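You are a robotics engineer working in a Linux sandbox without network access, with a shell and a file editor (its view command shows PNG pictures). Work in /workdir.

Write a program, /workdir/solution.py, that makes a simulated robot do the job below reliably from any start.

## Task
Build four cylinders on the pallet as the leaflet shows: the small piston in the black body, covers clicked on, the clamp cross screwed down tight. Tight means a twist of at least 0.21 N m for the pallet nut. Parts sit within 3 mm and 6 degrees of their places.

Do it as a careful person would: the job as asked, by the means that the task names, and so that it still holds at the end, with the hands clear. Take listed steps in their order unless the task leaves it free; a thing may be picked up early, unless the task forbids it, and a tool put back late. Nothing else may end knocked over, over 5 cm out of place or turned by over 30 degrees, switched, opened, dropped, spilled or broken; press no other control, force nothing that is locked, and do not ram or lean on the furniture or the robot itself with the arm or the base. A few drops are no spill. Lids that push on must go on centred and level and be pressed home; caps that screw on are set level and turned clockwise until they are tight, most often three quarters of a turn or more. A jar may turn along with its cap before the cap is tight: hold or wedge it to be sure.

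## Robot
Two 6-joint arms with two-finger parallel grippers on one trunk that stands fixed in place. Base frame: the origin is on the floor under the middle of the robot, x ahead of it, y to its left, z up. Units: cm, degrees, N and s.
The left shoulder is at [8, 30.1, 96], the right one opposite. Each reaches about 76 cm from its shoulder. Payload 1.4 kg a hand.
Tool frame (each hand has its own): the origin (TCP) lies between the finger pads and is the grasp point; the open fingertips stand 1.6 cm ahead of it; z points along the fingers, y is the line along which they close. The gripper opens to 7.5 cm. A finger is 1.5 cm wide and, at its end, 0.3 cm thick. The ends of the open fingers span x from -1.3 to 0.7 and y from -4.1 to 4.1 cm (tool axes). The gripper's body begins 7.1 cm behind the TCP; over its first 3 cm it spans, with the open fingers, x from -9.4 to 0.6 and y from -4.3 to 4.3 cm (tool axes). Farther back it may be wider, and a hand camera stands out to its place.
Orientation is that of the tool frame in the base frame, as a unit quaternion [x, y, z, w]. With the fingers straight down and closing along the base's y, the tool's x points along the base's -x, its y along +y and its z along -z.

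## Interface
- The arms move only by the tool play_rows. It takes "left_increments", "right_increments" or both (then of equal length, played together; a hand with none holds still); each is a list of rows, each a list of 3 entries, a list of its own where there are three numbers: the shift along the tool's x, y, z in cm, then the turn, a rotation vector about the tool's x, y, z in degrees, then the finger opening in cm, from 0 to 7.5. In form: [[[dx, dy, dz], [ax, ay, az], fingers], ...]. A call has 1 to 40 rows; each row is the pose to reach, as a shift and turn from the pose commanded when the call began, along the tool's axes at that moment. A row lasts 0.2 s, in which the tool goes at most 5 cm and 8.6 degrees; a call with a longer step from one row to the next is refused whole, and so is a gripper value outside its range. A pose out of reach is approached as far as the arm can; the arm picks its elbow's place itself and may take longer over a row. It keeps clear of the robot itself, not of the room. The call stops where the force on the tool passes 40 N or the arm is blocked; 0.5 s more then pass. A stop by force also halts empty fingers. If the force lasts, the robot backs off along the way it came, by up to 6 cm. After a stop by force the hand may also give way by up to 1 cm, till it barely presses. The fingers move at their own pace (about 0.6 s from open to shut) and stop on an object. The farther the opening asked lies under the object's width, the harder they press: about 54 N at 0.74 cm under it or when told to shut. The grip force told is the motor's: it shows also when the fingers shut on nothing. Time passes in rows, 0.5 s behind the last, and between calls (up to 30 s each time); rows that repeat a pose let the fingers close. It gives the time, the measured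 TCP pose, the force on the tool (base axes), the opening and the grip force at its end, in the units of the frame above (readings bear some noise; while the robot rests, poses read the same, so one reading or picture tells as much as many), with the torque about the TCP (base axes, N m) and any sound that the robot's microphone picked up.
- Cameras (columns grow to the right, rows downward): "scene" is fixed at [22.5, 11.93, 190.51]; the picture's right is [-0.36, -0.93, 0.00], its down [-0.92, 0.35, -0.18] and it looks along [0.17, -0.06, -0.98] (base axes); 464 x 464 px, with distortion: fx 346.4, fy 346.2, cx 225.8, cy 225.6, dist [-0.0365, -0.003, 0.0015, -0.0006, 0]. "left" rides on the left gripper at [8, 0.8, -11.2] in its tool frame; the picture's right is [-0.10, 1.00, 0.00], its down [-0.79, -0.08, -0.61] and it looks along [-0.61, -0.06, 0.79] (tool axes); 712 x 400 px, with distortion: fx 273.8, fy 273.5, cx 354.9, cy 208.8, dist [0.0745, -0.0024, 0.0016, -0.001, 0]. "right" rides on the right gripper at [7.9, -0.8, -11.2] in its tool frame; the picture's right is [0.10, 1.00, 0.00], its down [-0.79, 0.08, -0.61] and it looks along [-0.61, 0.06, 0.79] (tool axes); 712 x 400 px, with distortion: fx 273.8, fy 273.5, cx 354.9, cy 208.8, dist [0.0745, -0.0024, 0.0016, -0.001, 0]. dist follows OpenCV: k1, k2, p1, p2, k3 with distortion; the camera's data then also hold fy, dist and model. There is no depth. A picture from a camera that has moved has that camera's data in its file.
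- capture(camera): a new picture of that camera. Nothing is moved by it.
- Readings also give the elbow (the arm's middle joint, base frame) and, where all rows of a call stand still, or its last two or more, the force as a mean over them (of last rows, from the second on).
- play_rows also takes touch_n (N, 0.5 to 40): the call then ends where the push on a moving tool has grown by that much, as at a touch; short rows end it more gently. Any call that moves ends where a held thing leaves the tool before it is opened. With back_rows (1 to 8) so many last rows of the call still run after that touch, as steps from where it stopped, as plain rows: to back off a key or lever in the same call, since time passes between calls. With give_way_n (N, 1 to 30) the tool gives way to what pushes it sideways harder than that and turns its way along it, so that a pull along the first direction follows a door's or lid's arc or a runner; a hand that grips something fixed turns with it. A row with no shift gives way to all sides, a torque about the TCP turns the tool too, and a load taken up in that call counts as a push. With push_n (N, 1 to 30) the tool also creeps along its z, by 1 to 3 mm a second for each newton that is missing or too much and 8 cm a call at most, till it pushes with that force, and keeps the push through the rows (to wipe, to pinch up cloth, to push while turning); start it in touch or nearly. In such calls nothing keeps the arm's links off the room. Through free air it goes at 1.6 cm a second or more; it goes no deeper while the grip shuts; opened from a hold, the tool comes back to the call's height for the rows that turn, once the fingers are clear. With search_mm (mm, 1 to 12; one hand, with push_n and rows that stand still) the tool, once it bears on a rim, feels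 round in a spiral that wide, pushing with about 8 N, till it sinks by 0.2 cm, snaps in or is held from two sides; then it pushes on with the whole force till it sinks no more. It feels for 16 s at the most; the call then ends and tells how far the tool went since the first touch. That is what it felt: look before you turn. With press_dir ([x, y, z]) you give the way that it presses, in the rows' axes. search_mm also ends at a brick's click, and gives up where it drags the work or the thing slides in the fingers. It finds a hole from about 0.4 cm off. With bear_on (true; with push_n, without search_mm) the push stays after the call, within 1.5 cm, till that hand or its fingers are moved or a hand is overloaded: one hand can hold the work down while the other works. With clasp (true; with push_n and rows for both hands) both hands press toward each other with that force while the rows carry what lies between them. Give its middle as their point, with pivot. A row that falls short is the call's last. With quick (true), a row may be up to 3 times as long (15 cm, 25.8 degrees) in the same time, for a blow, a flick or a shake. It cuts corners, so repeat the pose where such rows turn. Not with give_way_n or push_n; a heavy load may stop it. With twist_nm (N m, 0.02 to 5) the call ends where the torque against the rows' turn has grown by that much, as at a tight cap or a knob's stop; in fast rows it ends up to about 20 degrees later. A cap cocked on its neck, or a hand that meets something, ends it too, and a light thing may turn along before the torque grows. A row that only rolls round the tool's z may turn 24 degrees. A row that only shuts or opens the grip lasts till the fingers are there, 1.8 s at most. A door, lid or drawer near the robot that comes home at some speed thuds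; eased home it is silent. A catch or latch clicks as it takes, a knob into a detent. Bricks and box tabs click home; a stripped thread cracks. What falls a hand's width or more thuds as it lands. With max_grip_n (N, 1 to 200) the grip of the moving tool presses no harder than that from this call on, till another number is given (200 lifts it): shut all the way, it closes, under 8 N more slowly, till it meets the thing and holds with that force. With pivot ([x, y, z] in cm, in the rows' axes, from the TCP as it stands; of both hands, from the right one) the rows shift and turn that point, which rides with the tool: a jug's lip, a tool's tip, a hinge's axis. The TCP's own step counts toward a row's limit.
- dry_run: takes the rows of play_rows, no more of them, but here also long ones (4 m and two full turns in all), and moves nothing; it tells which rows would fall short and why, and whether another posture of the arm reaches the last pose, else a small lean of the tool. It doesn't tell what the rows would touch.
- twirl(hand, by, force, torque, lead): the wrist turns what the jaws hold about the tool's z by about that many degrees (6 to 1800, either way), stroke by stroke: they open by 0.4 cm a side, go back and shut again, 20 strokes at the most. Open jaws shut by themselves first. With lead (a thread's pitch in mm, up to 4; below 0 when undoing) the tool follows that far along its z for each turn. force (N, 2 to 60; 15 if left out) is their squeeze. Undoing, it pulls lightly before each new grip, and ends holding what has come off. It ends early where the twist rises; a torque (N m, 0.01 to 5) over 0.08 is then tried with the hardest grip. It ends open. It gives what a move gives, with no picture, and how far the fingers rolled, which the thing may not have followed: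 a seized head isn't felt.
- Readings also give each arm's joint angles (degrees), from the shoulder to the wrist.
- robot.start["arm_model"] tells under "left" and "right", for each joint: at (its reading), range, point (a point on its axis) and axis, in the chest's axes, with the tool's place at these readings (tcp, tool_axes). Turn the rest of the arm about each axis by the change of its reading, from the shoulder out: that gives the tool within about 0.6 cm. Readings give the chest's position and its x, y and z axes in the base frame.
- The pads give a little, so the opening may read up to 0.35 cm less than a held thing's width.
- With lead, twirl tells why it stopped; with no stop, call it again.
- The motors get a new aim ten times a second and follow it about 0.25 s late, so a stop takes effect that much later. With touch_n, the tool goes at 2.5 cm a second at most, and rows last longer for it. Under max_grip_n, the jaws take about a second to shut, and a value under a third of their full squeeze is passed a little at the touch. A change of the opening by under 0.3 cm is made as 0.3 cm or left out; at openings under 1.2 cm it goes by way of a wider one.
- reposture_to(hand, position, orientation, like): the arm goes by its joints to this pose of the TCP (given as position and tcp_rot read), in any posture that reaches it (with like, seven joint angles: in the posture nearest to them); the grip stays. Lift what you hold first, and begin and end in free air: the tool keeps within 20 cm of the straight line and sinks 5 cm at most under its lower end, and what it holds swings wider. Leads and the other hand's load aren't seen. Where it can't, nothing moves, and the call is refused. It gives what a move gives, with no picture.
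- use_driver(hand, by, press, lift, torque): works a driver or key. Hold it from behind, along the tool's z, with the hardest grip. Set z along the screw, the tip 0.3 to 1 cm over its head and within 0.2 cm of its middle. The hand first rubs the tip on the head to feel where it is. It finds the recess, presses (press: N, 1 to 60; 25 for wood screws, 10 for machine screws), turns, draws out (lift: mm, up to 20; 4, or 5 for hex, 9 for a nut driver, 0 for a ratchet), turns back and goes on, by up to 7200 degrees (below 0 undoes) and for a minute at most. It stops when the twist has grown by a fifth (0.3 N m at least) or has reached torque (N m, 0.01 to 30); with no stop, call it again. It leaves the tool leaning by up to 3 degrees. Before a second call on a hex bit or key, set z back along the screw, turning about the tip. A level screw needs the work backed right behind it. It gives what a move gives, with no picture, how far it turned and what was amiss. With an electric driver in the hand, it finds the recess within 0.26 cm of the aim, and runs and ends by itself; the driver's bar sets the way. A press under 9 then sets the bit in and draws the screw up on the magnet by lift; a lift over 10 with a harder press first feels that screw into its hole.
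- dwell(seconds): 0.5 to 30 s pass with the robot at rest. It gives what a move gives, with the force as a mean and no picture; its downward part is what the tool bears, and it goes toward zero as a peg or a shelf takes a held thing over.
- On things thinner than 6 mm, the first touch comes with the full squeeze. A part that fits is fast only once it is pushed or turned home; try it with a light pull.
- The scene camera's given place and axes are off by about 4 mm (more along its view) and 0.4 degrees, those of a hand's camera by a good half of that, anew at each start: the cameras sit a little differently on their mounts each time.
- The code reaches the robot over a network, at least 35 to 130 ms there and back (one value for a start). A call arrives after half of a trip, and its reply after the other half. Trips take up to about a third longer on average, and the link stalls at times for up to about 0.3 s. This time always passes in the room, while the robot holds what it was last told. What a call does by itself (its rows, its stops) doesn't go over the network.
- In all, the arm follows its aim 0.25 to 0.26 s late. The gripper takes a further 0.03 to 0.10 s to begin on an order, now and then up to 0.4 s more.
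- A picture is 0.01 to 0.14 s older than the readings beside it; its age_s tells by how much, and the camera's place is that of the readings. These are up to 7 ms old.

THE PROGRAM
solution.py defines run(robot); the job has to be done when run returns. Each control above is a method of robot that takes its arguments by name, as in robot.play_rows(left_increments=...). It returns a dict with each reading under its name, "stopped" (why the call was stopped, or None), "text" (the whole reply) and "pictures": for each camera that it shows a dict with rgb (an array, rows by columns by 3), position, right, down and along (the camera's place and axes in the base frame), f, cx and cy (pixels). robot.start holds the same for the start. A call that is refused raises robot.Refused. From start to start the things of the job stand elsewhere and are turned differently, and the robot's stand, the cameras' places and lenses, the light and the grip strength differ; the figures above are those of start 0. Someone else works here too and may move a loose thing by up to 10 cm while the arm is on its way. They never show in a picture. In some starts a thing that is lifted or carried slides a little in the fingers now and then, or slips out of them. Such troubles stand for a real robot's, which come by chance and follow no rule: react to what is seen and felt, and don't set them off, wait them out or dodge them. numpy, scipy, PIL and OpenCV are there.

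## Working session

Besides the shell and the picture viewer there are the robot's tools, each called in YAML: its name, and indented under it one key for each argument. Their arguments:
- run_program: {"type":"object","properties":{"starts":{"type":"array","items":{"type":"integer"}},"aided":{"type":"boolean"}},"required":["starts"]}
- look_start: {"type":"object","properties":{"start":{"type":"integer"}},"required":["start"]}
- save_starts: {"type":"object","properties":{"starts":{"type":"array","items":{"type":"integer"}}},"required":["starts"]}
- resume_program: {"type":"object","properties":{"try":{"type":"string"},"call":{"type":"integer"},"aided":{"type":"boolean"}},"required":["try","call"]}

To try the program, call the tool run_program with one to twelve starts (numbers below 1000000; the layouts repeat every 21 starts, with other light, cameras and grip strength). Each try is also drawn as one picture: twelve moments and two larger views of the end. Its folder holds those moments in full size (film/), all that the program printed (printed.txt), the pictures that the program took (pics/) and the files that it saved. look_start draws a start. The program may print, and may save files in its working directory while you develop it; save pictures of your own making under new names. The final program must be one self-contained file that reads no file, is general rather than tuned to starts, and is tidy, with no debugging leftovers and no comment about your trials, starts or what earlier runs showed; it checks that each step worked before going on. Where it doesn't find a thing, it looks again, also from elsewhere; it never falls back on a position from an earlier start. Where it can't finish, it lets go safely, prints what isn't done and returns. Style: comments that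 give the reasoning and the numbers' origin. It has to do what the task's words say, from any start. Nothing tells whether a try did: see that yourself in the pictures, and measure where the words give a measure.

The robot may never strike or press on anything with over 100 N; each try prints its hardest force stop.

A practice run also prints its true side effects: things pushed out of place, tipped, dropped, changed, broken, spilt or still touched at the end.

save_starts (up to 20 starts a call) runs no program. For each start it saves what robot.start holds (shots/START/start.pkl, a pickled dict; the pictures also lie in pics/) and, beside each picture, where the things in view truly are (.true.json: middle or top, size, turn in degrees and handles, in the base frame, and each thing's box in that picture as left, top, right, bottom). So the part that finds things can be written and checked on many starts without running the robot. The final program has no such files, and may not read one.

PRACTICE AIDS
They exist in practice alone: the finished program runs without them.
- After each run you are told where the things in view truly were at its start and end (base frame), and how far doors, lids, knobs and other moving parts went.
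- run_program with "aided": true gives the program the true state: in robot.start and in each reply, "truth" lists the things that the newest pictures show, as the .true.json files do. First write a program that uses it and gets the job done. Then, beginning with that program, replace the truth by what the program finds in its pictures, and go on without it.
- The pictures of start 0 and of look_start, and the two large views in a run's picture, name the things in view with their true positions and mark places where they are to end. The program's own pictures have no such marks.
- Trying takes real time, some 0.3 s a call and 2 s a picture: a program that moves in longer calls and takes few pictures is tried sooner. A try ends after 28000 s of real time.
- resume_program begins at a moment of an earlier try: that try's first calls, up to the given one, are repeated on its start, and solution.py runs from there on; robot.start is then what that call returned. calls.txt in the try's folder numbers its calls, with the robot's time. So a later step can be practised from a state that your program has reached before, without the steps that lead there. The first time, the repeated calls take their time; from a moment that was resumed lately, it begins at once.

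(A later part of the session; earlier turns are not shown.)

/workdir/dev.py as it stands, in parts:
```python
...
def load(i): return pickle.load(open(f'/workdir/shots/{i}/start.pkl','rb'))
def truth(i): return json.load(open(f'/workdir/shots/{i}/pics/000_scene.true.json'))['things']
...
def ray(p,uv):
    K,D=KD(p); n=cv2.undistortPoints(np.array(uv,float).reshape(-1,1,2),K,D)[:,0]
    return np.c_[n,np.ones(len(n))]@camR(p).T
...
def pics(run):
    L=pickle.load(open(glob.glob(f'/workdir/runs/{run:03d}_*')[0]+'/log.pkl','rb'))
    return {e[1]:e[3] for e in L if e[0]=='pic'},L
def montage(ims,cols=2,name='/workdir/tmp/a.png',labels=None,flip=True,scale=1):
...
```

View /workdir/tmp/a.png

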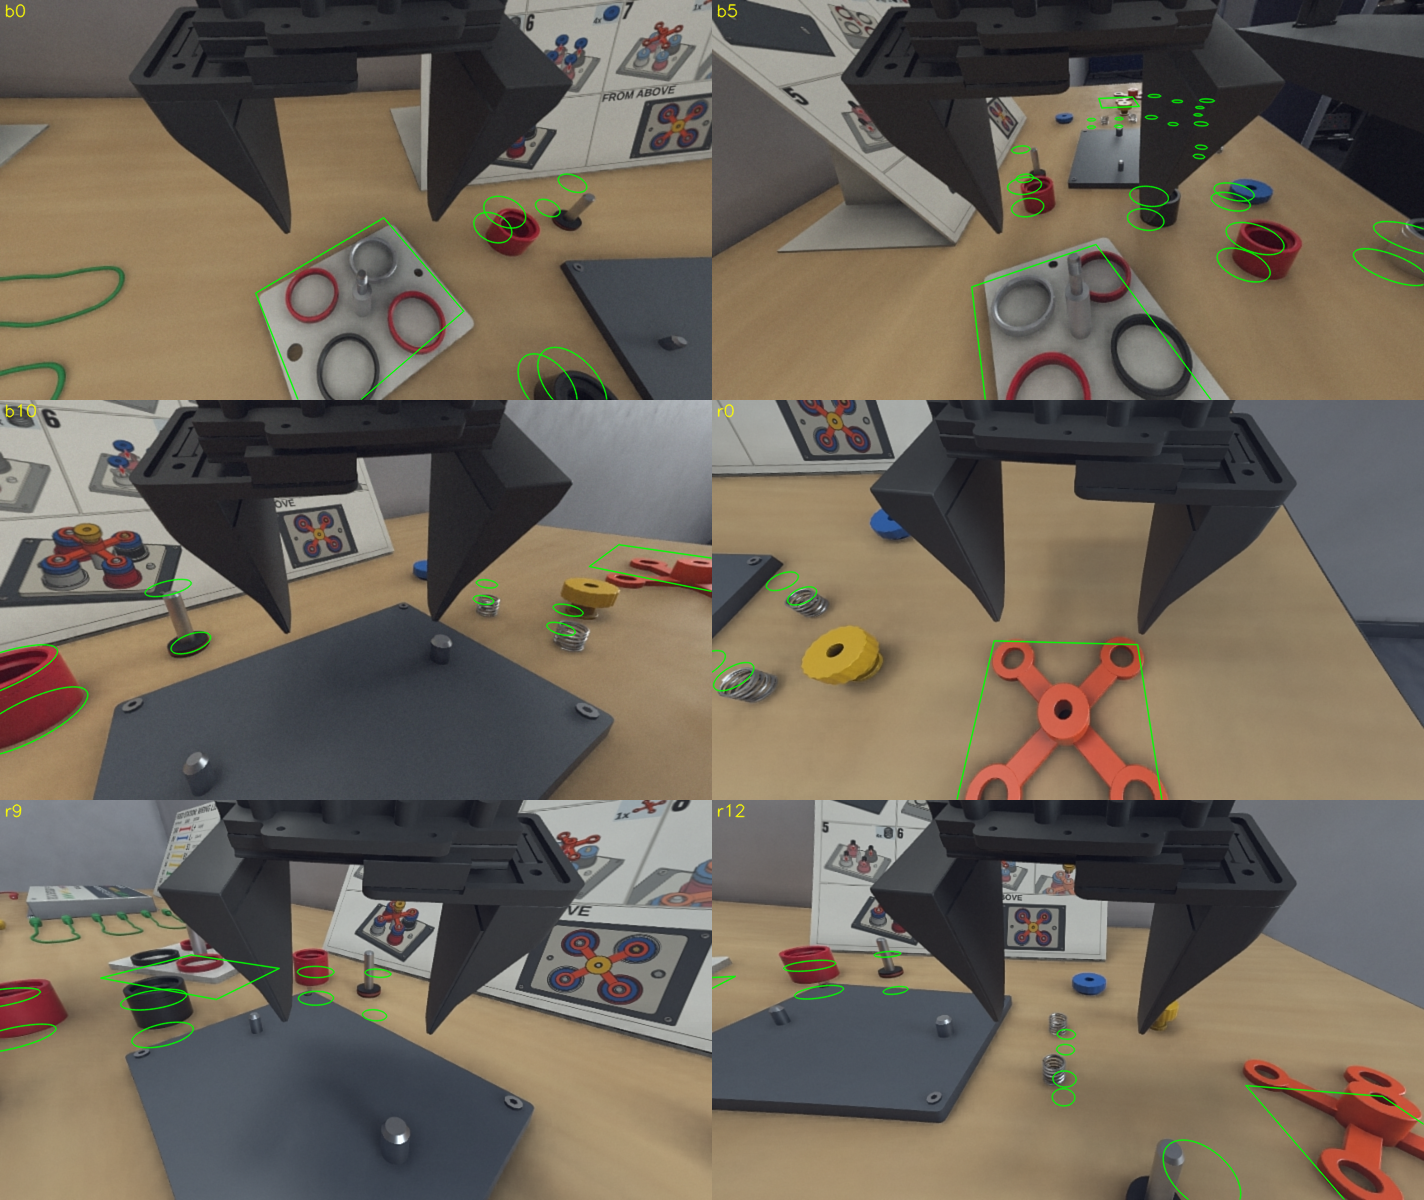

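```bash
cd /workdir; python3 - <<'E'
from dev import *
P,L=pics(5); Q,_=pics(4)
def c(p,x,y,w=75,g=0.7):
    im=p['rgb'][::-1,::-1]; im=np.pad(im,((100,100),(100,100),(0,0)))[y+100-w:y+100+w,x+100-w:x+100+w]
    return (255*(im/255.)**g).astype(np.uint8)
ims=[c(P['b2'],368,340),c(P['b2'],610,300),c(P['b5'],365,305),c(P['b11'],625,260),c(P['b11'],185,280),c(P['b11'],470,260),
 c(Q['b1'],295,250),c(Q['b1'],90,180),c(Q['b2'],310,285),c(P['black'],400,360),c(P['black'],110,320),c(P['r2'],165,200),c(P['r2'],40,290),c(P['r12'],630,330),c(P['r9'],440,320),c(P['b10'],170,340)]
montage(ims,4,flip=False,scale=3)
E
```

```text
(no output)
```

View /workdir/tmp/a.png

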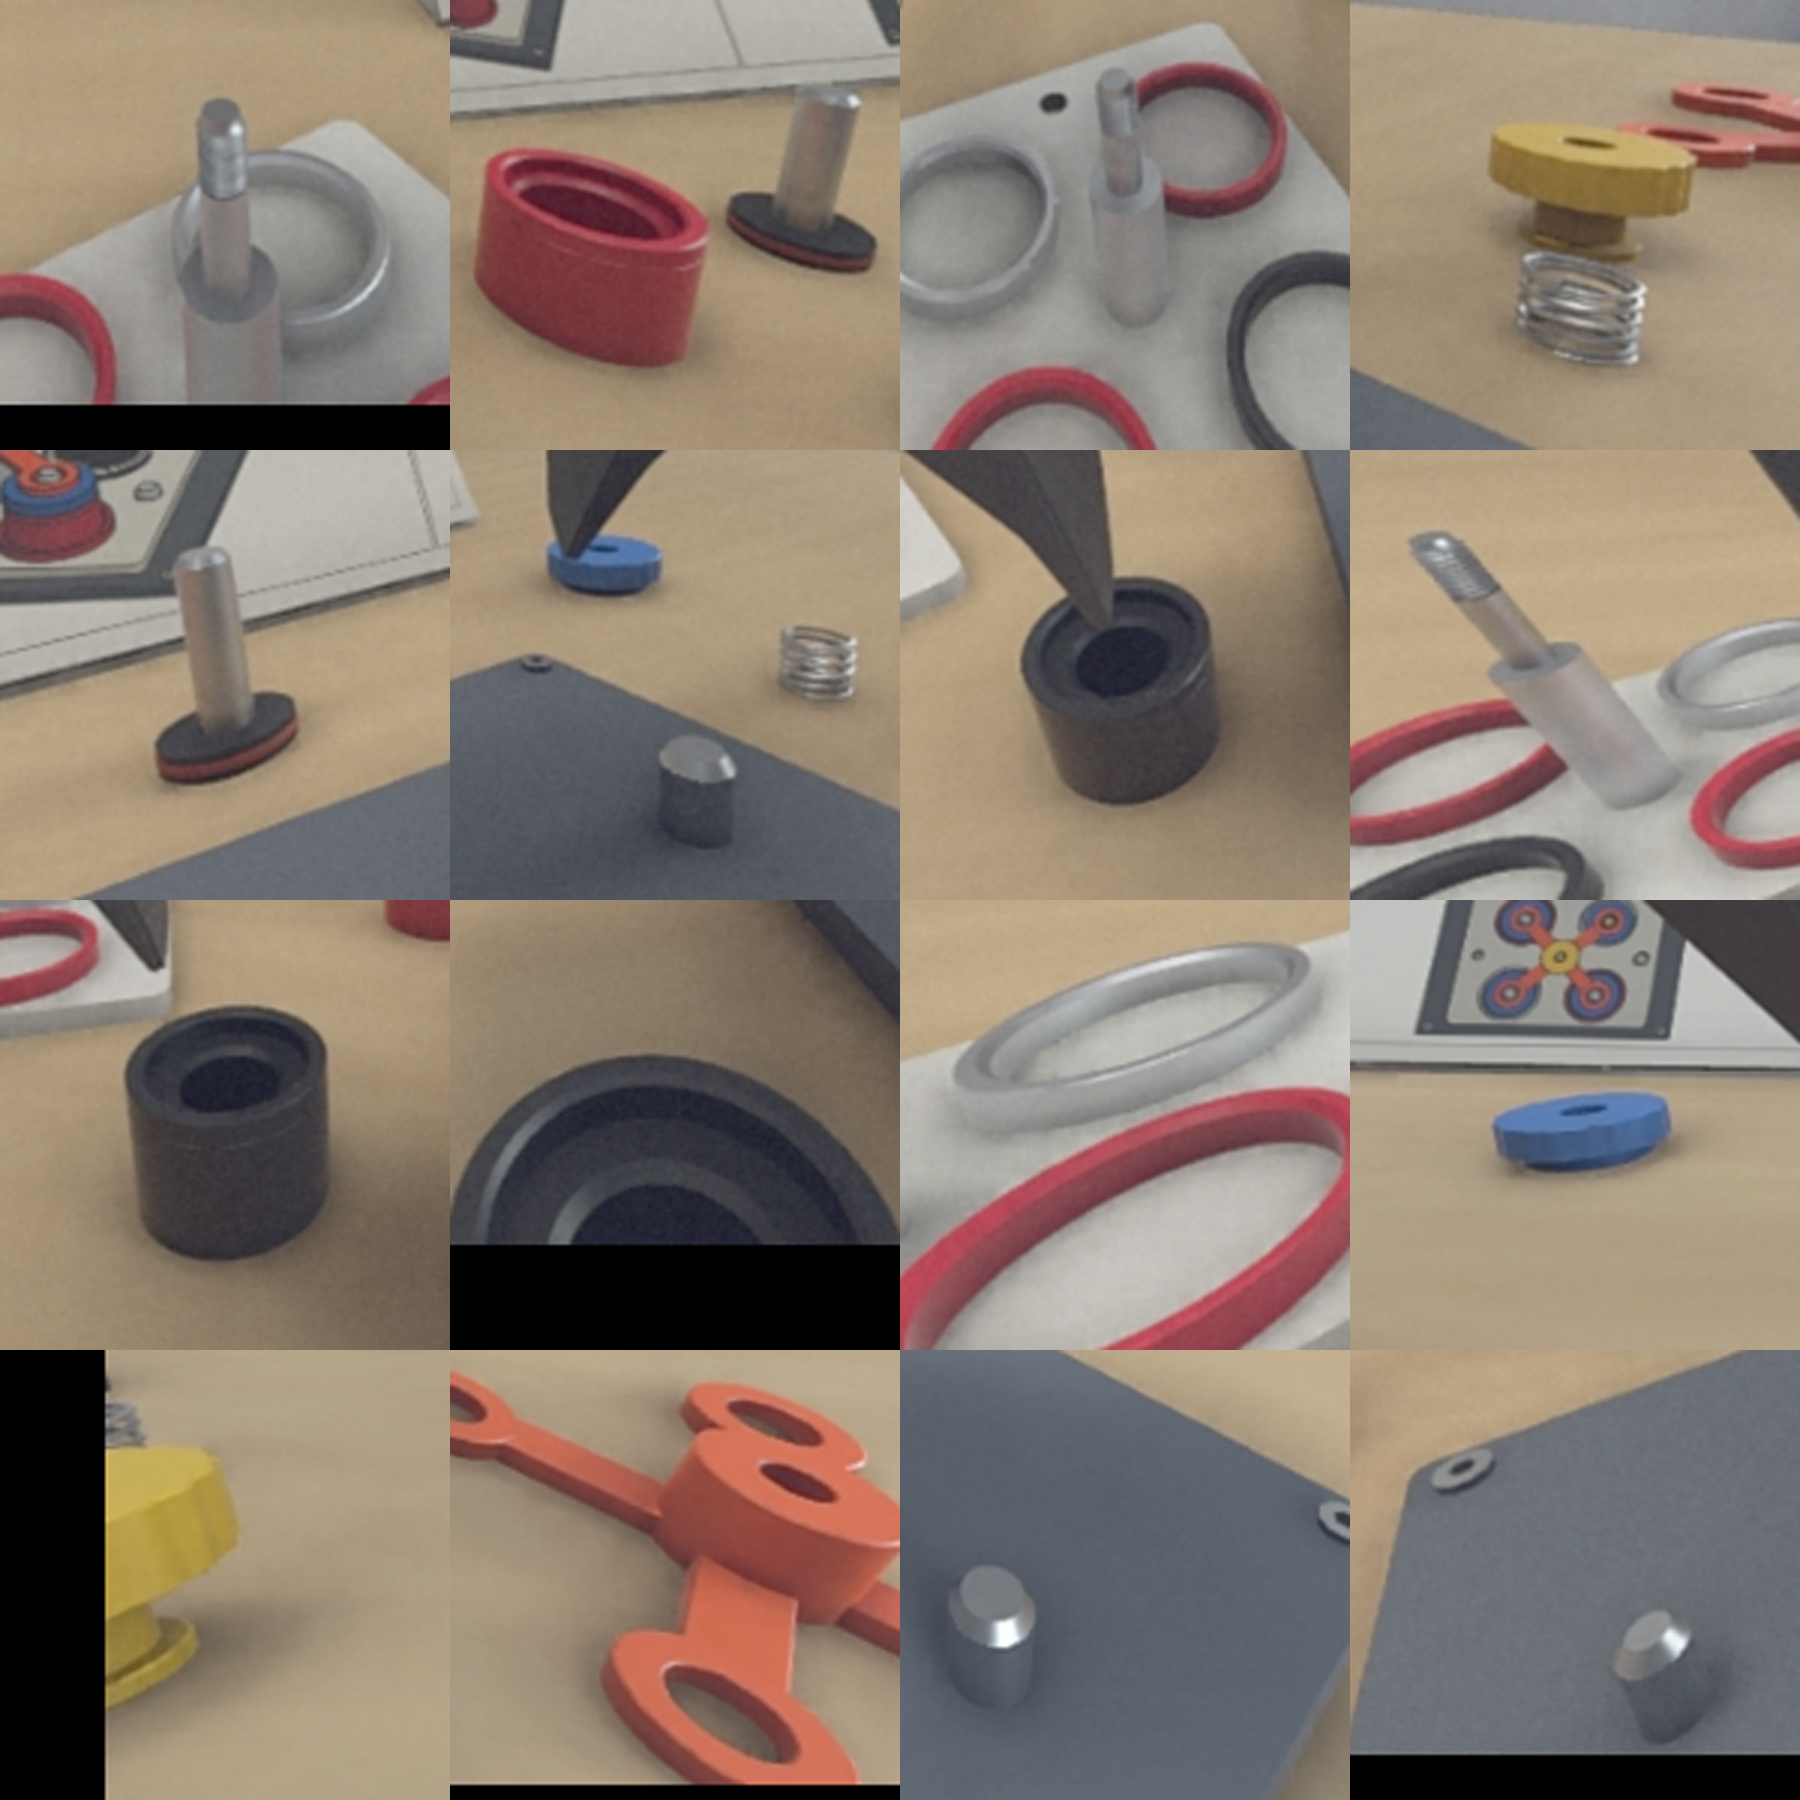

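```bash
cd /workdir; python3 - <<'E'
from dev import *
P,L=pics(5)
def c(p,x0,y0,x1,y1,g=0.55):
    im=p['rgb'][::-1,::-1][y0:y1,x0:x1]
    return (255*(im/255.)**g).astype(np.uint8)
montage([c(P['b2'],120,0,600,250),c(P['g3.0'],120,0,600,250),c(P['f0'],140,0,620,250)],1,flip=False,scale=2.5)
E
```

```text
(no output)
```

View /workdir/tmp/a.png

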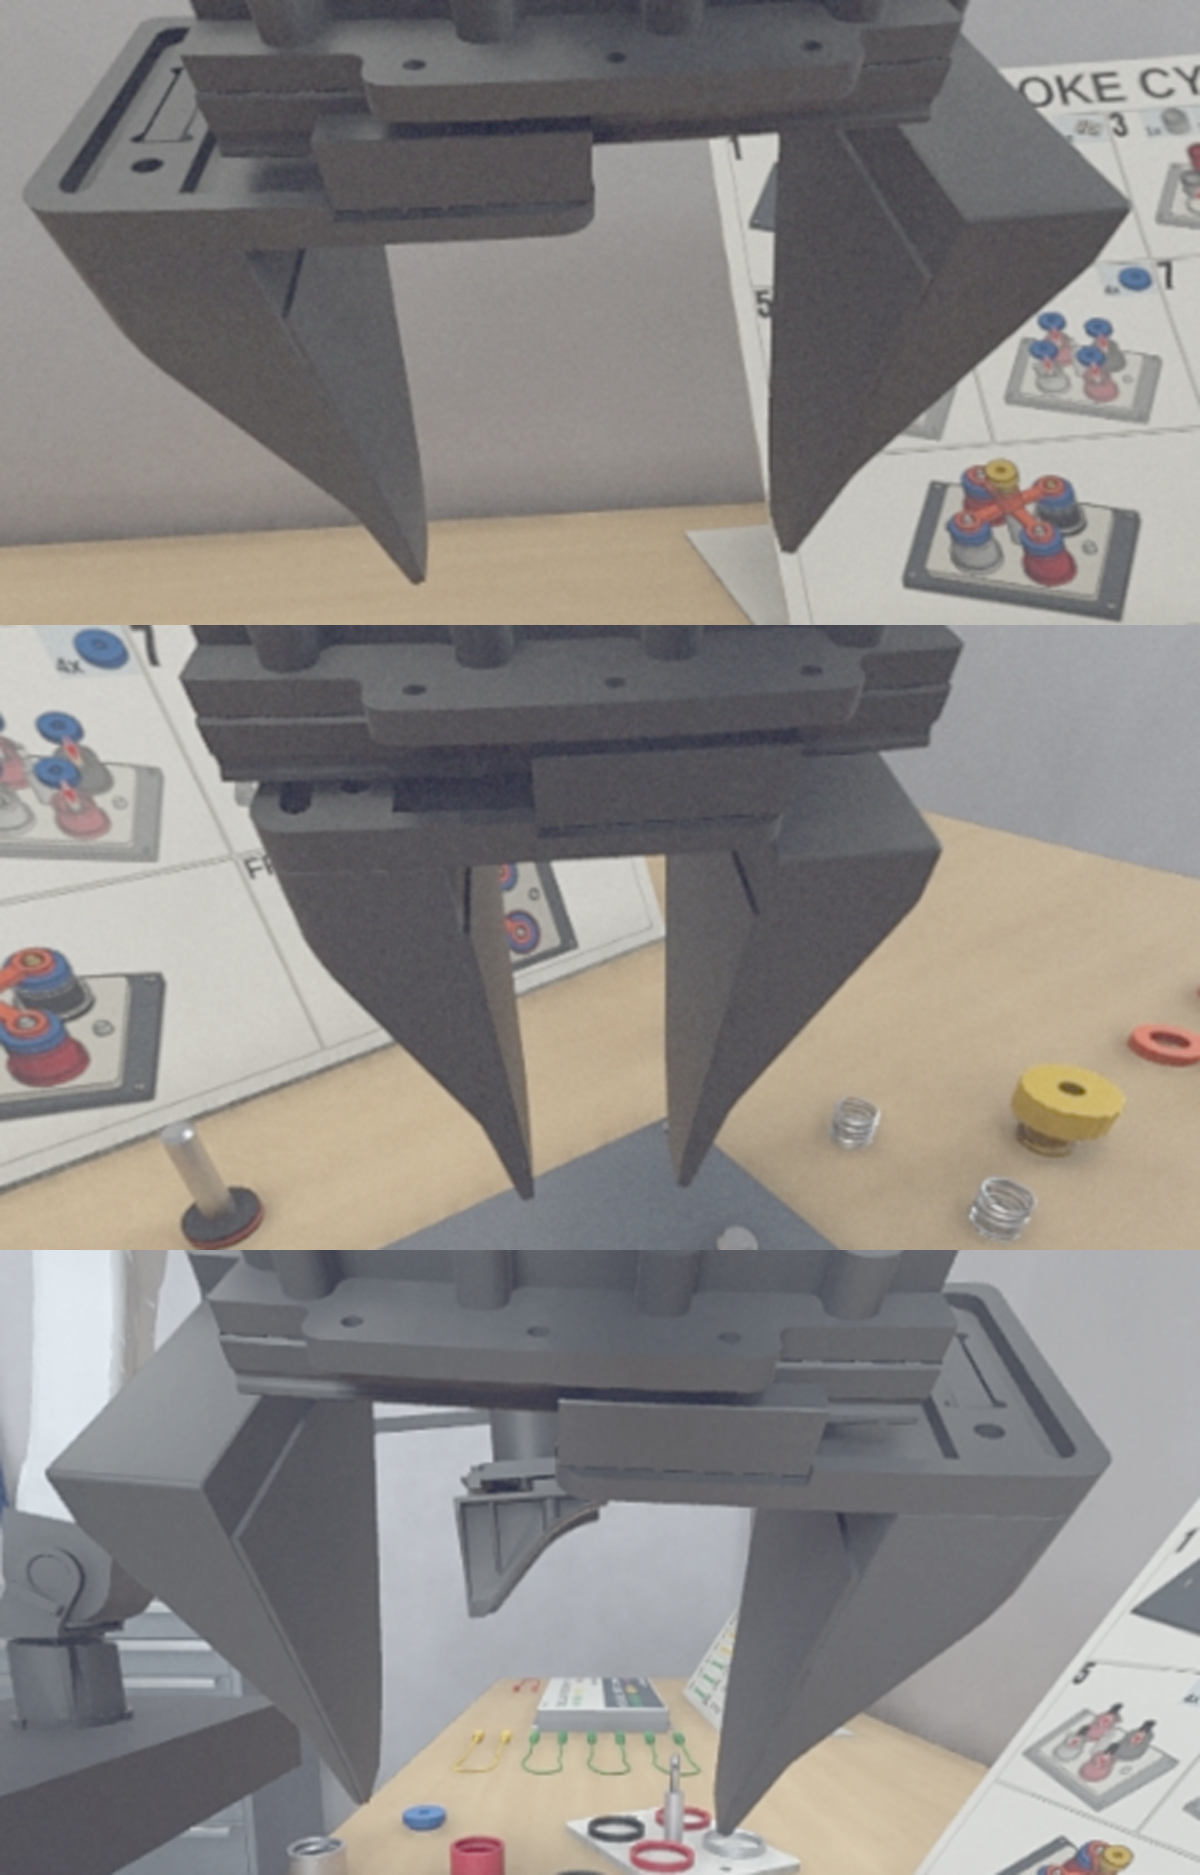

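```bash
mkdir -p /workdir/src; cd /workdir/src; cat > s10_geom.py <<'E'
import numpy as np
import cv2
from scipy.spatial import ConvexHull
from scipy.spatial.transform import Rotation

# ---------------------------------------------------------------- poses
# A pose is a 4 x 4 matrix, in cm.  Angles are in degrees unless a name says otherwise.

UP = np.array([0.0, 0.0, 1.0])
inv = np.linalg.inv
norm = np.linalg.norm


def turn(vector):
    return Rotation.from_rotvec(np.radians(vector)).as_matrix()


def turn_of(matrix):
    return np.degrees(Rotation.from_matrix(matrix[:3, :3]).as_rotvec())


def pose(place=(0, 0, 0), axes=np.eye(3)):
    out = np.eye(4)
    out[:3, :3], out[:3, 3] = axes, place
    return out


def upright(x, y, z, yaw=0.0):
    return pose((x, y, z), turn([0, 0, yaw]))


def moved(at, by):
    return pose(at[:3, 3] + by, at[:3, :3])


def carry(at, points):
    return np.asarray(points, float) @ at[:3, :3].T + at[:3, 3]


def yaw_of(at):
    return np.degrees(np.arctan2(at[1, 0], at[0, 0]))


def wrap(angle, period=360.0):
    return (angle + period / 2) % period - period / 2


def unit(v):
    return v / np.maximum(norm(v, axis=-1, keepdims=True), 1e-12)


def angle_between(a, b):
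    return np.degrees(np.arccos(np.clip(unit(a) @ unit(b), -1, 1)))


E
cat > s20_shape.py <<'E'
# ---------------------------------------------------------------- solids

(VOID, WOOD, PLATE, WHITE, RED, BLACK, SILVER, BLUE, ORANGE, YELLOW, BRASS, STEEL, HOLE, COIL, FINGER) = range(15)
# Colours (R, G, B) as the hand cameras show them where the bench top is WOOD.
COLOUR = np.array([(90, 90, 95), (158, 128, 88), (62, 66, 74), (168, 165, 158), (135, 28, 38), (36, 35, 37),
                   (130, 128, 128), (45, 85, 150), (195, 70, 42), (175, 135, 30), (135, 90, 30), (120, 112, 108),
                   (45, 42, 40), (115, 108, 102), (42, 41, 40)], np.float32)


class Shape:
    """A solid made of turned profiles and convex blocks, in its own frame."""

    def __init__(self):
        self.lathes, self.blocks, self.lines = [], [], []

    def lathe(self, stuff, profile, at=(0.0, 0.0)):
        self.lathes.append((stuff, np.array(profile, float), np.array([at[0], at[1], 0.0])))
        return self

    def block(self, stuff, corners):
        self.blocks.append((stuff, np.unique(ConvexHull(corners).equations.round(6), axis=0)))
        return self

    def slab(self, stuff, outline, low, high):
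        for z in (low, high):
            ring = np.c_[outline, np.full(len(outline), z)]
            self.lines += [(a, b) for a, b in zip(ring, np.roll(ring, 1, 0)) if norm(a - b) > 1]
        return self.block(stuff, [(x, y, z) for x, y in outline for z in (low, high)])

    def edges(self, eye, gap):
        """Points along all rims and outlines as seen from eye, gap radians apart: place, direction, edge number."""
        found, lines = [], [(a, b, 1000 + i) for i, (a, b) in enumerate(self.lines)]
        for i, (_, profile, at) in enumerate(self.lathes):
            d = eye - at
            step = gap * norm(d - UP * profile[:, 1].mean())
            for j, (r, z) in enumerate(profile):
                if r > 0 and (j == 0 or (r, z) != tuple(profile[0])):
                    n = int(np.clip(2 * np.pi * r / step, 8, 90))
                    a = (np.arange(n) + 0.5) * 2 * np.pi / n
                    c, s = np.cos(a), np.sin(a)
                    found.append((np.c_[r * c, r * s, 0 * a + z] + at, np.c_[-s, c, 0 * a], np.full(n, 40 * i + j)))
            for j, ((r, z0), (r1, z1)) in enumerate(zip(profile[:-1], profile[1:])):
                if 0 < r == r1 < norm(d[:2]) and z1 - z0 > 0.25:
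                    for side in (-1, 1):
                        a = np.arctan2(d[1], d[0]) + side * np.arccos(r / norm(d[:2]))
                        foot = at + (r + 0.002) * np.array([np.cos(a), np.sin(a), 0])
                        lines.append((foot + UP * z0, foot + UP * z1, 40 * i + 20 + j))
        for a, b, number in lines:
            n = int(np.clip(norm(b - a) / (gap * norm(eye - (a + b) / 2)), 1, 70))
            share = (np.arange(n)[:, None] + 1) / (n + 1)
            found.append((a + share * (b - a), np.tile(unit(b - a), (n, 1)), np.full(n, number)))
        return [np.concatenate(column) for column in zip(*found)]

    def hit(self, eye, rays):
        """First hit of each ray: its distance (in ray lengths), the stuff and the surface's normal."""
        best = np.full(len(rays), np.inf)
        stuffs, normals = np.zeros(len(rays), int), np.zeros((len(rays), 3))

        def keep(index, t, stuff, normal):
            nearer = t < best[index]
            index = index[nearer]
            best[index], stuffs[index], normals[index] = t[nearer], stuff, normal[nearer]

        square = (rays ** 2).sum(1)
        with np.errstate(all="ignore"):
            for stuff, profile, at in self.lathes:
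                o = eye - at
                low, high = profile[:, 1].min(), profile[:, 1].max()
                c = o - UP * (low + high) / 2
                index = np.flatnonzero(c @ c - (rays @ c) ** 2 / square
                                       < profile[:, 0].max() ** 2 + (high - low) ** 2 / 4 + 1e-3)
                if not len(index):
                    continue
                d = rays[index]
                (r0, z0), (r1, z1) = profile[:-1].T, profile[1:].T
                flat = z0 == z1
                slope = np.where(flat, 0, (r1 - r0) / (z1 - z0))
                a, b, dz = r0 + slope * (o[2] - z0), slope * d[:, 2:], d[:, 2:]
                dd, od = (d[:, :2] ** 2).sum(1)[:, None], (d[:, :2] @ o[:2])[:, None]
                qa, qb = dd - b * b, od - a * b
                root = np.sqrt(qb * qb - qa * (o[:2] @ o[:2] - a * a))
                t = np.full(root.shape, np.inf)
                for sign in (-1, 1):
                    s = (-qb + sign * root) / qa
                    z = o[2] + s * dz
                    t = np.where((s > 0) & (s < t) & ((z - z0) * (z - z1) <= 0), s, t)
                s = (z0 - o[2]) / dz
                rr = o[:2] @ o[:2] + 2 * s * od + s * s * dd
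                t = np.where(flat, np.where((s > 0) & ((rr - r0 * r0) * (rr - r1 * r1) <= 0), s, np.inf), t)
                j = t.argmin(1)
                t = t[np.arange(len(t)), j]
                out = unit(o[:2] + d[:, :2] * np.where(np.isfinite(t), t, 0)[:, None])
                keep(index, t, stuff, unit(np.c_[out * (z1 - z0)[j, None], (r0 - r1)[j]]))
            for stuff, planes in self.blocks:
                along = rays @ planes[:, :3].T
                t = -(planes[:, :3] @ eye + planes[:, 3]) / along
                entry = np.where(along < 0, t, -np.inf)
                j = entry.argmax(1)
                enter = entry.max(1)
                index = np.flatnonzero((enter > 0) & (enter <= np.where(along >= 0, t, np.inf).min(1)))
                keep(index, enter[index], stuff, planes[j[index], :3])
        return best, stuffs, normals


def cast(things, rays):
    """First hit of camera rays on things, each a (shape, pose in the camera's frame): depth, stuff, normal, which."""
    depth, stuff = np.full(len(rays), 1e4), np.zeros(len(rays), int)
    normal, which = np.zeros((len(rays), 3)), np.full(len(rays), -1)
    for i, (shape, at) in enumerate(things):
        axes = at[:3, :3]
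        t, s, n = shape.hit(-at[:3, 3] @ axes, rays @ axes)
        nearer = t < depth
        depth[nearer], stuff[nearer], normal[nearer], which[nearer] = t[nearer], s[nearer], n[nearer] @ axes.T, i
    return depth, stuff, normal, which


def rounded(half_x, half_y, radius):
    return np.array([(sx * (half_x - radius) + radius * np.cos(a), sy * (half_y - radius) + radius * np.sin(a))
                     for k, (sx, sy) in enumerate(((1, 1), (-1, 1), (-1, -1), (1, -1)))
                     for a in np.radians(90 * k + np.array([0, 45, 90]))])


E
cat > s30_parts.py <<'E'
# ---------------------------------------------------------------- the parts

TABLE_Z = 74.0
BASE_TOP = 0.8
DECK = 0.8
PITCH = 3.5
PINS = ((6.6, 0.0), (-6.6, 0.0))
NESTS = (((PITCH, PITCH), BLACK), ((PITCH, -PITCH), RED), ((-PITCH, -PITCH), SILVER), ((-PITCH, PITCH), RED))


def make_base():
    shape = Shape().slab(PLATE, rounded(10.0, 7.2, 0.2), 0, BASE_TOP)
    for at, r in zip(PINS, (0.6, 0.4)):
        shape.lathe(STEEL, [(r, BASE_TOP), (r, BASE_TOP + 1.0), (r - 0.18, BASE_TOP + 1.2), (0, BASE_TOP + 1.2)], at)
    for x in (-9.2, 9.2):
        for y in (-6.4, 6.4):
            shape.lathe(STEEL, [(0.45, BASE_TOP), (0.45, BASE_TOP + 0.06), (0, BASE_TOP + 0.06)], (x, y))
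    return shape


def make_pallet():
    shape = Shape().slab(WHITE, rounded(7.9, 6.2, 0.5), 0, DECK)
    for at, stuff in NESTS:
        shape.lathe(stuff, [(2.4, DECK), (2.4, DECK + 0.5), (2.2, DECK + 0.5), (2.08, DECK + 0.38), (2.08, DECK)], at)
    for at, r in zip(PINS, (0.65, 0.45)):
        shape.lathe(HOLE, [(r, DECK + 0.005), (0, DECK + 0.005)], at)
    return shape.lathe(SILVER, [(0.8, DECK), (0.8, 4.6), (0.4, 4.6), (0.4, 7.9), (0.28, 8.1), (0, 8.1)])


def make_body(stuff):
    bore = 1.0 if stuff == BLACK else 1.3
    return Shape().lathe(stuff, [(0, 0), (2.0, 0), (2.0, 3.2), (1.72, 3.2), (1.6, 3.08), (1.6, 2.6),
                                 (bore + 0.12, 2.6), (bore, 2.48), (bore, 0.4), (0, 0.4)])


def make_piston(head, radius, rod):
    shape = Shape().lathe(head, [(0, 0), (radius, 0), (radius, 0.5), (0, 0.5)])
    return shape.lathe(rod, [(0.5, 0.5), (0.5, 4.45), (0.38, 4.6), (0, 4.6)])


def make_cross():
    shape = Shape().lathe(ORANGE, [(0.5, 0), (1.4, 0), (1.4, 2.2), (0.5, 2.2), (0.5, 0)])
    for (x, y), _ in NESTS:
        shape.lathe(ORANGE, [(0.7, 0), (1.2, 0), (1.2, 0.5), (0.7, 0.5), (0.7, 0)], (x, y))
        out, across = unit(np.array([x, y])), unit(np.array([-y, x]))
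        shape.slab(ORANGE, np.array([out * a + across * b for a, b in ((1, -0.6), (4, -0.6), (4, 0.6), (1, 0.6))]), 0, 0.5)
    return shape


SHAPES = {
    "table": Shape().block(WOOD, [(x, y, z) for x in (-200, 200) for y in (-200, 200) for z in (-3, 0)]),
    "base": make_base(),
    "pallet": make_pallet(),
    "red body": make_body(RED),
    "black body": make_body(BLACK),
    "silver body": make_body(SILVER),
    "large piston": make_piston(BLACK, 1.25, STEEL),
    "small piston": make_piston(BRASS, 0.95, BRASS),
    "spring": Shape().lathe(COIL, [(0.65, 0), (0.8, 0), (0.8, 1.6), (0.65, 1.6), (0.65, 0)]),
    "cover": Shape().lathe(BLUE, [(0.6, 0), (1.55, 0), (1.55, 0.5), (2.0, 0.5), (2.0, 1.4), (0.6, 1.4), (0.6, 0)]),
    "cross": make_cross(),
    "nut": Shape().lathe(YELLOW, [(0.4, 0), (1.1, 0), (1.1, 0.2), (0.8, 0.2), (0.8, 1.6), (1.8, 1.6), (1.8, 2.6),
                                  (0.4, 2.6), (0.4, 0)]),
}


E
cd ..; cat >> dev.py <<'E'
def src(ns=None,upto=99):
    ns={} if ns is None else ns
    for f in sorted(glob.glob('/workdir/src/s*.py')):
        if int(f.split('/')[-1][1:3])<=upto: exec(compile(open(f).read(),f,'exec'),ns)
    return ns
E
python3 - <<'E'
from dev import *
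P,L=pics(5)
# finger features (rotated picture coordinates) at 7.5 and 3.0
def raw(x,y,off=0): return (711-(120+x/2.5-0.3), 399-((y-off)/2.5-0.3))
F={'tipL':((420,582),(529,1198)),'kneeL':((360,520),(480,1125)),'knee2L':((137,350),(318,960)),'topL':((25,195),(252,815)),
   'tipR':((790,552),(683,1186)),'kneeR':((857,470),(728,1112)),'knee2R':((1085,260),(920,895)),'topR':((1130,207),(941,848)),
   'inL':((287,318),(467,930)),'inR':((932,275),(757,912))}
p=P['b2'];e=[e for e in L if e[0]=='pic' and e[1]=='b2'][0]
s=load(17); p0=s['pictures']['left']; R=Rot.from_quat(s['left_tcp_rot']).as_matrix()
cam=dict(p0); cam['position']=(p0['position']-s['left_position'])@R
for k in('right','down','along'): cam[k]=p0[k]@R
print(cam['position'],cam['along'])
for k,(a,b) in F.items():
    ra=ray(cam,[raw(*a)])[0]; rb=ray(cam,[raw(*b,625)])[0]
    sg=1 if k.endswith('L') else -1
    t=np.linalg.lstsq(np.c_[ra,-rb],np.array([0,sg*2.25,0]),rcond=None)
    X=cam['position']+t[0][0]*ra; print(k,(X-[0,sg*3.75,0]).round(2),np.sqrt(t[1]).round(3))
E
```

```text
[  8.05057639   0.8521698  -11.29345946] [-0.60835654 -0.05797062  0.79162469]
tipL [ 0.77 -0.03  1.31] [0.015]
kneeL [ 0.44  0.71 -0.61] [0.195]
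knee2L [ 0.66  2.28 -5.09] [0.078]
topL [ 0.52  2.36 -7.1 ] [0.008]
tipR [ 0.95 -0.24  1.07] [0.003]
kneeR [ 1.17 -0.65 -1.92] [0.115]
knee2R [ 0.42 -2.93 -5.34] [0.056]
topR [ 0.86 -2.6  -6.39] [0.011]
inL [ 0.76  0.26 -5.56] [0.043]
inR [ 0.99 -0.46 -5.75] [0.023]
```

```bash
cd /workdir/src; cat > s40_fit.py <<'E'
# ---------------------------------------------------------------- fitting solids to a picture


class Picture:
    """One camera picture, with its lens, and its colours scaled so that the bench top is WOOD."""

    def __init__(self, data, gain=None):
        self.focal, self.middle = np.array([data["f"], data["fy"]]), np.array([data["cx"], data["cy"]])
        self.lens = np.array(data["dist"], float)
        axes = np.array([data["right"], data["down"], data["along"]], float).T
        self.read = pose(data["position"], Rotation.from_matrix(axes).as_matrix())
        self.raw = data["rgb"]
        self.height, self.width = self.raw.shape[:2]
        rgb = cv2.GaussianBlur(self.raw.astype(np.float32), (0, 0), 0.6)
        # The wood is by far the largest thing of its hue: red over green over blue, by moderate steps.
        r, g, b = (rgb[::3, ::3].reshape(-1, 3) + 1).T
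        wood = (r > 1.05 * g) & (r < 1.6 * g) & (g > 1.15 * b) & (g < 2.1 * b) & (r > 50)
        if wood.mean() > 0.02:
            gain = COLOUR[WOOD] / [np.median(r[wood]), np.median(g[wood]), np.median(b[wood])]
        self.gain = np.ones(3, np.float32) if gain is None else np.float32(gain)
        self.rgb = rgb * self.gain

    def project(self, points):
        x, y = np.moveaxis(points[..., :2] / np.maximum(points[..., 2:], 1e-3), -1, 0)
        k1, k2, p1, p2, _ = self.lens
        rr = x * x + y * y
        # Far outside the picture the lens polynomial folds back, so it is held at its value for r^2 = 4.
        held = np.minimum(rr, 4.0)
        k = 1 + k1 * held + k2 * held * held
        near = rr < 4.0
        bent = np.stack([x * k + near * (2 * p1 * x * y + p2 * (rr + 2 * x * x)),
                         y * k + near * (p1 * (rr + 2 * y * y) + 2 * p2 * x * y)], -1)
        return bent * self.focal + self.middle

    def rays(self, pixels):
        pixels = np.asarray(pixels, float).reshape(-1, 2)
        rays = np.c_[(pixels - self.middle) / self.focal, np.ones(len(pixels))]
        for _ in range(7):
            rays[:, :2] += 0.85 * (pixels - self.project(rays)) / self.focal
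        return rays

    def inside(self, pixels, margin=2):
        return ((pixels >= margin) & (pixels <= [self.width - 1 - margin, self.height - 1 - margin])).all(-1)

    def colours(self, pixels):
        flat = pixels.reshape(len(pixels), -1, 2).astype(np.float32)
        found = cv2.remap(self.rgb, flat[..., 0], flat[..., 1], cv2.INTER_CUBIC, borderMode=cv2.BORDER_REPLICATE)
        return found.reshape(pixels.shape[:-1] + (3,))


class Edges:
    """The edges that the first `count` of things should show in a picture; poses are in the camera's frame."""

    def __init__(self, picture, things, count, gap=3.0, outline_only=False):
        self.picture = picture
        columns = []
        for i, (shape, at) in enumerate(things[:count]):
            points, along, number = shape.edges(-at[:3, 3] @ at[:3, :3], gap / picture.focal[0])
            columns.append((points, carry(at, points), along @ at[:3, :3].T, number, np.full(len(points), i)))
        own, points, along, number, owner = [np.concatenate(column) for column in zip(*columns)]
        pixels = picture.project(points)
        way = picture.project(points + 0.01 * along) - pixels
        normal = unit(np.c_[-way[:, 1], way[:, 0]])
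        index = np.flatnonzero(picture.inside(pixels, 3) & (points[:, 2] > 2))
        depth = cast(things, points[index] / points[index, 2:])[0]
        index = index[depth > points[index, 2] - 0.03]
        # What lies a pixel to either side tells whether there is an edge at all, and between which colours.
        sides = picture.rays(np.r_[pixels[index] - 1.1 * normal[index], pixels[index] + 1.1 * normal[index]])
        depth, stuff, facing, _ = [np.array(np.split(column, 2)) for column in cast(things, sides)]
        change = stuff[0] != stuff[1]
        keep = change | ((facing[0] * facing[1]).sum(1) < 0.5) | (abs(depth[0] - depth[1]) > 0.8)
        if outline_only:
            keep = change
        keep &= ~((stuff == FINGER) & (depth < points[index, 2] + 1.0)).any(0) | (things[0][0].blocks[:1] != [] and things[0][0].blocks[0][0] == FINGER)
        index, self.stuff, self.change = index[keep], stuff[:, keep], change[keep]
        self.own, self.points, self.number, self.owner = own[index], points[index], number[index], owner[index]
        self.pixels, self.normal = pixels[index], normal[index]
        step = COLOUR[self.stuff[1]] - COLOUR[self.stuff[0]]
        self.way = unit(step)
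        # Bare metal mirrors its surroundings, and like colours differ by shading only: such edges have no known sign.
        metal = np.isin(self.stuff, (STEEL, COIL, SILVER)).any(0)
        self.signed = (norm(step, axis=1) > np.where(metal, 110, 35)) & (self.stuff != VOID).all(0)
        self.weight = np.where(self.signed, 1.0, np.where(self.change, 0.6, 0.3))

    def strength(self, slope):
        """How well colour slopes (edge, place, colour) agree with each edge, in grey levels per pixel."""
        size = norm(slope, axis=-1)
        along = (slope * self.way[:, None]).sum(-1)
        return np.where(self.signed[:, None], size * np.clip(along / (size + 1e-6) / 0.7, 0, 1), size)

    def best_shift(self, reach):
        """The shift in the picture, up to reach pixels, that lays most of the edges on edges of the right kind."""
        step = 1 if reach <= 8 else 2
        rgb = cv2.GaussianBlur(self.picture.rgb, (0, 0), 0.6 * step)
        slopes = [cv2.Sobel(rgb, -1, dx, 1 - dx, scale=1 / 8) for dx in (1, 0)]
        span = np.arange(-(reach // step), reach // step + 1) * step
        shifts = np.stack(np.meshgrid(span, span), -1).reshape(-1, 2)
        shifts = shifts[norm(shifts, axis=1) <= reach]
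        some = self.pick(np.flatnonzero(self.change)[::max(1, self.change.sum() // 250)])
        u, v = np.moveaxis(np.rint(some.pixels).astype(int)[:, None] + shifts, -1, 0)
        u, v = u.clip(0, self.picture.width - 1), v.clip(0, self.picture.height - 1)
        across = slopes[0][v, u] * some.normal[:, :1, None] + slopes[1][v, u] * some.normal[:, 1:, None]
        along = slopes[1][v, u] * some.normal[:, :1, None] - slopes[0][v, u] * some.normal[:, 1:, None]
        s = np.maximum(some.strength(across) - 0.7 * norm(along, axis=-1), 0)
        score = some.weight @ (s / (s + 8.0)) * (1 - 0.15 * (norm(shifts, axis=1) / reach) ** 2)
        return shifts[score.argmax()]

    def pick(self, index):
        out = object.__new__(Edges)
        out.__dict__ = {k: v if k == "picture" else v[:, index] if k == "stuff" else v[index] for k, v in vars(self).items()}
        return out

    def candidates(self, reach, shift=(0, 0)):
        """Along each edge's normal: places (pixels from the edge) where the colour changes fastest, and how fast."""
        steps = np.arange(-reach - 1, reach + 1.01, 0.5)
        along = self.normal[:, ::-1] * [1, -1]
        line = (self.pixels + shift)[:, None] + steps[:, None] * self.normal[:, None]
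        colours = sum(self.picture.colours(line + k * along[:, None]) for k in (-1.2, 0, 1.2)) / 3
        s = self.strength(colours[:, 2:] - colours[:, :-2]) * self.picture.inside(line[:, 1:-1], 1)
        before, at, after = s[:, :-2], s[:, 1:-1], s[:, 2:]
        peak = (at >= before) & (at > after) & (before > 0) & (after > 0)
        place = steps[2:-2] + 0.25 * (after - before) / np.maximum(2 * at - before - after, 1e-6) * peak
        return place + (self.normal @ np.array(shift, float))[:, None], at * peak


def nudge(frame, step):
    """A small motion (shift in cm, turn in degrees), given in the axes of frame and about its origin."""
    return frame @ pose(step[:3], turn(step[3:])) @ inv(frame)


class Fit:
    """Moves things (in the camera's frame) till their edges lie on the picture's.

    All of them move together about `frame`, as far as `doubt` (standard deviations: three shifts, three turns)
    makes likely.  Those with a doubt of their own in `loose` also move by themselves.  `others` stay put and only
    hide them or give them a background.
    """

    def __init__(self, picture, things, others, frame, doubt, loose=None, search=0, reaches=(5, 3, 2), riders=()):
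        loose = loose or {}
        columns = {i: 6 + 6 * k for k, i in enumerate(loose)}
        prior = 1 / np.maximum(np.concatenate([doubt] + list(loose.values())), 1e-4) ** 2
        state = np.zeros(len(prior))
        self.poses, self.motion = [at for _, at in things], np.eye(4)
        self.share, self.count, self.edges = 0.0, 0, None
        for stage, reach in enumerate(reaches):
            scene = [(shape, at) for (shape, _), at in zip(things, self.poses)]
            scene += [(shape, self.motion @ at) for shape, at in riders] + list(others)
            edges = Edges(picture, scene, len(things), gap=4.0 if reach > 3 else 3.0, outline_only=reach > 3)
            if edges.change.sum() < 6:
                self.share, self.count = 0.0, 0
                return
            shift = edges.best_shift(search) if search and stage == 0 else (0, 0)
            place, strength = edges.candidates(reach, shift)
            firm = strength ** 2 / (strength ** 2 + 5.0 ** 2)
            liking = strength / (strength + 15.0)
            offset, rows = edges.normal @ np.array(shift, float), np.arange(len(place))
            points, here = edges.points, np.zeros(len(place))
            for width in np.geomspace(0.7 * reach, max(0.5, 0.2 * reach), 5):
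                j = (liking * np.exp(-0.5 * ((place - offset[:, None]) / (1.5 * width)) ** 2)).argmax(1)
                aim = place[rows, j]
                weight = edges.weight * firm[rows, j] / (1 + ((aim - offset) / width) ** 2) ** 2
                pull = np.stack([(picture.project(points + 1e-3 * e) - picture.project(points)) * edges.normal
                                 for e in np.eye(3)], 1).sum(-1) * 1e3
                slopes = np.zeros((len(points), len(state)))
                for at, mask, column in [(self.motion @ frame, rows, 0)] + [(self.poses[i], rows[edges.owner == i], c) for i, c in columns.items()]:
                    slopes[mask, column:column + 3] = pull[mask] @ at[:3, :3]
                    slopes[mask, column + 3:column + 6] = np.radians(np.cross(points[mask] - at[:3, 3], pull[mask]) @ at[:3, :3])
                self.information = slopes.T @ (slopes * weight[:, None]) + np.diag(prior)
                state += np.linalg.solve(self.information, slopes.T @ (weight * (aim - here)) - prior * state)
                self.motion = nudge(frame, state[:6])
                self.poses = [self.motion @ (nudge(at, state[columns[i]:columns[i] + 6]) @ at if i in columns else at)
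                              for i, (_, at) in enumerate(things)]
                stack = np.array(self.poses)[edges.owner]
                points = np.einsum("kij,kj->ki", stack[:, :3, :3], edges.own) + stack[:, :3, 3]
                offset = here = ((picture.project(points) - edges.pixels) * edges.normal).sum(1)
        self.edges, self.state, self.miss, self.weight = edges, state, aim - here, weight
        # An edge counts as found where a clear change of colour lies within a pixel of it.
        self.found = (abs(self.miss) < 1.0) & (strength[rows, j] > 4.0)
        self.count = int(edges.change.sum())
        self.share = self.share_of(edges.change)

    def share_of(self, mask):
        weight = self.edges.weight * (mask & self.edges.change)
        return float(weight @ self.found / max(weight.sum(), 1e-6))


def make_finger(side):
    """One finger at opening 0, as two convex pieces (tool frame), a little too large so that it masks safely."""
    levels = [(1.6, -1.0, 0.0, 0.3), (-1.0, -1.8, 0.0, 0.85), (-5.2, -5.5, 0.15, 2.75), (-7.2, -9.0, 0.2, 2.8)]
    shape = Shape()
    for pair in zip(levels[:-1], levels[1:]):
        shape.block(FINGER, [(x, side * y, z) for z, far, inner, outer in pair for x in (0.9, far) for y in (inner - 0.1, outer + 0.1)])
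    return shape


FINGERS = {side: make_finger(side) for side in (1, -1)}
PALM = Shape().block(FINGER, [(x, y, z) for x in (-9.4, 1.0) for y in (-4.6, 4.6) for z in (-10.0, -6.2)])


def hand_things(tool, opening):
    return [(PALM, tool)] + [(FINGERS[side], tool @ pose((0, side * opening / 2, 0))) for side in (1, -1)]


E
cd ..; cat >> dev.py <<'E'
def drawfit(fit,im=None,s=1,pic=None):
    e=fit.edges; pic=pic or e.picture
    im=(255*(pic.raw/255.)**0.75).astype(np.uint8) if im is None else im
    if s!=1 and im.shape[0]==pic.raw.shape[0]: im=cv2.resize(im,None,fx=s,fy=s,interpolation=cv2.INTER_CUBIC)
    if e is None: return im
    st=np.array(fit.poses)[e.owner]; X=np.einsum('kij,kj->ki',st[:,:3,:3],e.own)+st[:,:3,3]
    for uv,f,c in zip(pic.project(X),fit.found,e.change):
        col=((0,255,0) if c else (0,255,255)) if f else ((255,0,255) if c else (255,255,255))
        cv2.circle(im,tuple(np.rint(((uv+0.5)*s-0.5)*8).astype(int)),max(4,2*s),col,-1,cv2.LINE_AA,3)
    return im
E
cat > tmp/c1.py <<'E'
import sys; sys.path.insert(0,'/workdir')
from dev import *
globals().update(src())
import time
P,L=pics(5); T=truth(17); s0=load(17)
mount={h:inv(pose(s0[h+'_position'],Rot.from_quat(s0[h+'_tcp_rot']).as_matrix()))@Picture(s0['pictures'][h]).read for h in('left','right')}
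W=[('pallet',upright(50,37.1,74,118)),('base',upright(46,6,74,-90)),('red body',upright(35,28.9,74)),('black body',upright(42.6,22.7,74)),('silver body',upright(23.6,28.1,74)),('red body',upright(56.8,20.9,74)),
 ('large piston',upright(58.8,13.6,74)),('small piston',upright(32.4,-9.7,74)),('large piston',upright(27,-9.5,74)),('large piston',upright(36,-14.5,74)),('cross',upright(42.6,-27.7,74,94)),
 ('cover',upright(32.1,18.7,74)),('cover',upright(28,41.7,74)),('cover',upright(58.3,-11,74)),('nut',upright(51.7,-17.6,74))]+[('spring',upright(x,y,74)) for x,y in((25.9,-15.4),(31.9,6),(43.6,-8.9),(49.3,-8.5))]
E_={e[1]:e for e in L if e[0]=='pic'}
def dofit(tag,eye=None,search=30,loose=True):
    e=E_[tag]; h=e[2]; pic=Picture(e[3]); C=inv(pic.read if eye is None else eye)
    things=[(SHAPES[n],C@at) for n,at in W]
    tool=inv(mount[h]); w=e[5][h+'_gripper_width'] if tag!='f1' else 7.5
    lo={i:np.array([.04,.04,0,0,0,.4]) for i in range(len(W))}; lo[1]=np.array([.4,.4,0,0,0,.4])
    f=Fit(pic,things,hand_things(tool,w),tool,np.array([1,1,1,4,4,4.]),loose=lo if loose else None,search=search,reaches=(12,8,5,3,2) if search else (3,2),riders=[(SHAPES['table'],C@upright(0,0,74))])
    return f,pic,inv(f.motion@C),h
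if __name__=='__main__':
    ims=[];tags=['b0','b5','b10','r0','r9','r12']
    for t in tags:
        t0=time.time(); f,pic,eye,h=dofit(t); print(t,f.share,f.count,f.state[:12].round(2),time.time()-t0,pic.gain)
        ims.append(drawfit(f))
    montage(ims,labels=tags)
E
python3 tmp/c1.py
```

```text
b0 0.7463235294117648 906 [ 0.15 -0.19 -0.17  0.74  2.94  2.55 -0.01  0.01  0.    0.   -0.    0.11] 0.27644944190979004 [1.0692979 1.0309962 0.9651187]
b5 0.7609071274298059 1062 [-0.3  -0.23  0.23  3.23 -0.13  1.71 -0.01 -0.02 -0.    0.   -0.    0.33] 0.30405759811401367 [1.12865   1.089414  1.0072646]
b10 0.47421434327155504 582 [ 0.28  0.17  0.03 -0.14  2.84  1.92  0.    0.    0.    0.    0.    0.  ] 0.2638823986053467 [1.0215621  0.9798114  0.89521897]
r0 0.5503739551253849 479 [-0.04  0.1   0.22  1.98 -1.85 -1.3   0.    0.    0.    0.    0.    0.  ] 0.2096858024597168 [1.0309684  0.95754224 0.847073  ]
r9 0.46962543279823765 693 [-1.14  1.48 -0.64  3.49 -3.57 -0.35  0.    0.01 -0.   -0.   -0.   -0.07] 0.24225258827209473 [0.964837  0.8975446 0.8000465]
r12 0.726330338631652 662 [-0.42  0.99 -0.71  0.91 -4.23  0.09 -0.   -0.   -0.    0.   -0.   -0.  ] 0.2658393383026123 [1.0175272 0.9514917 0.8461433]
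```

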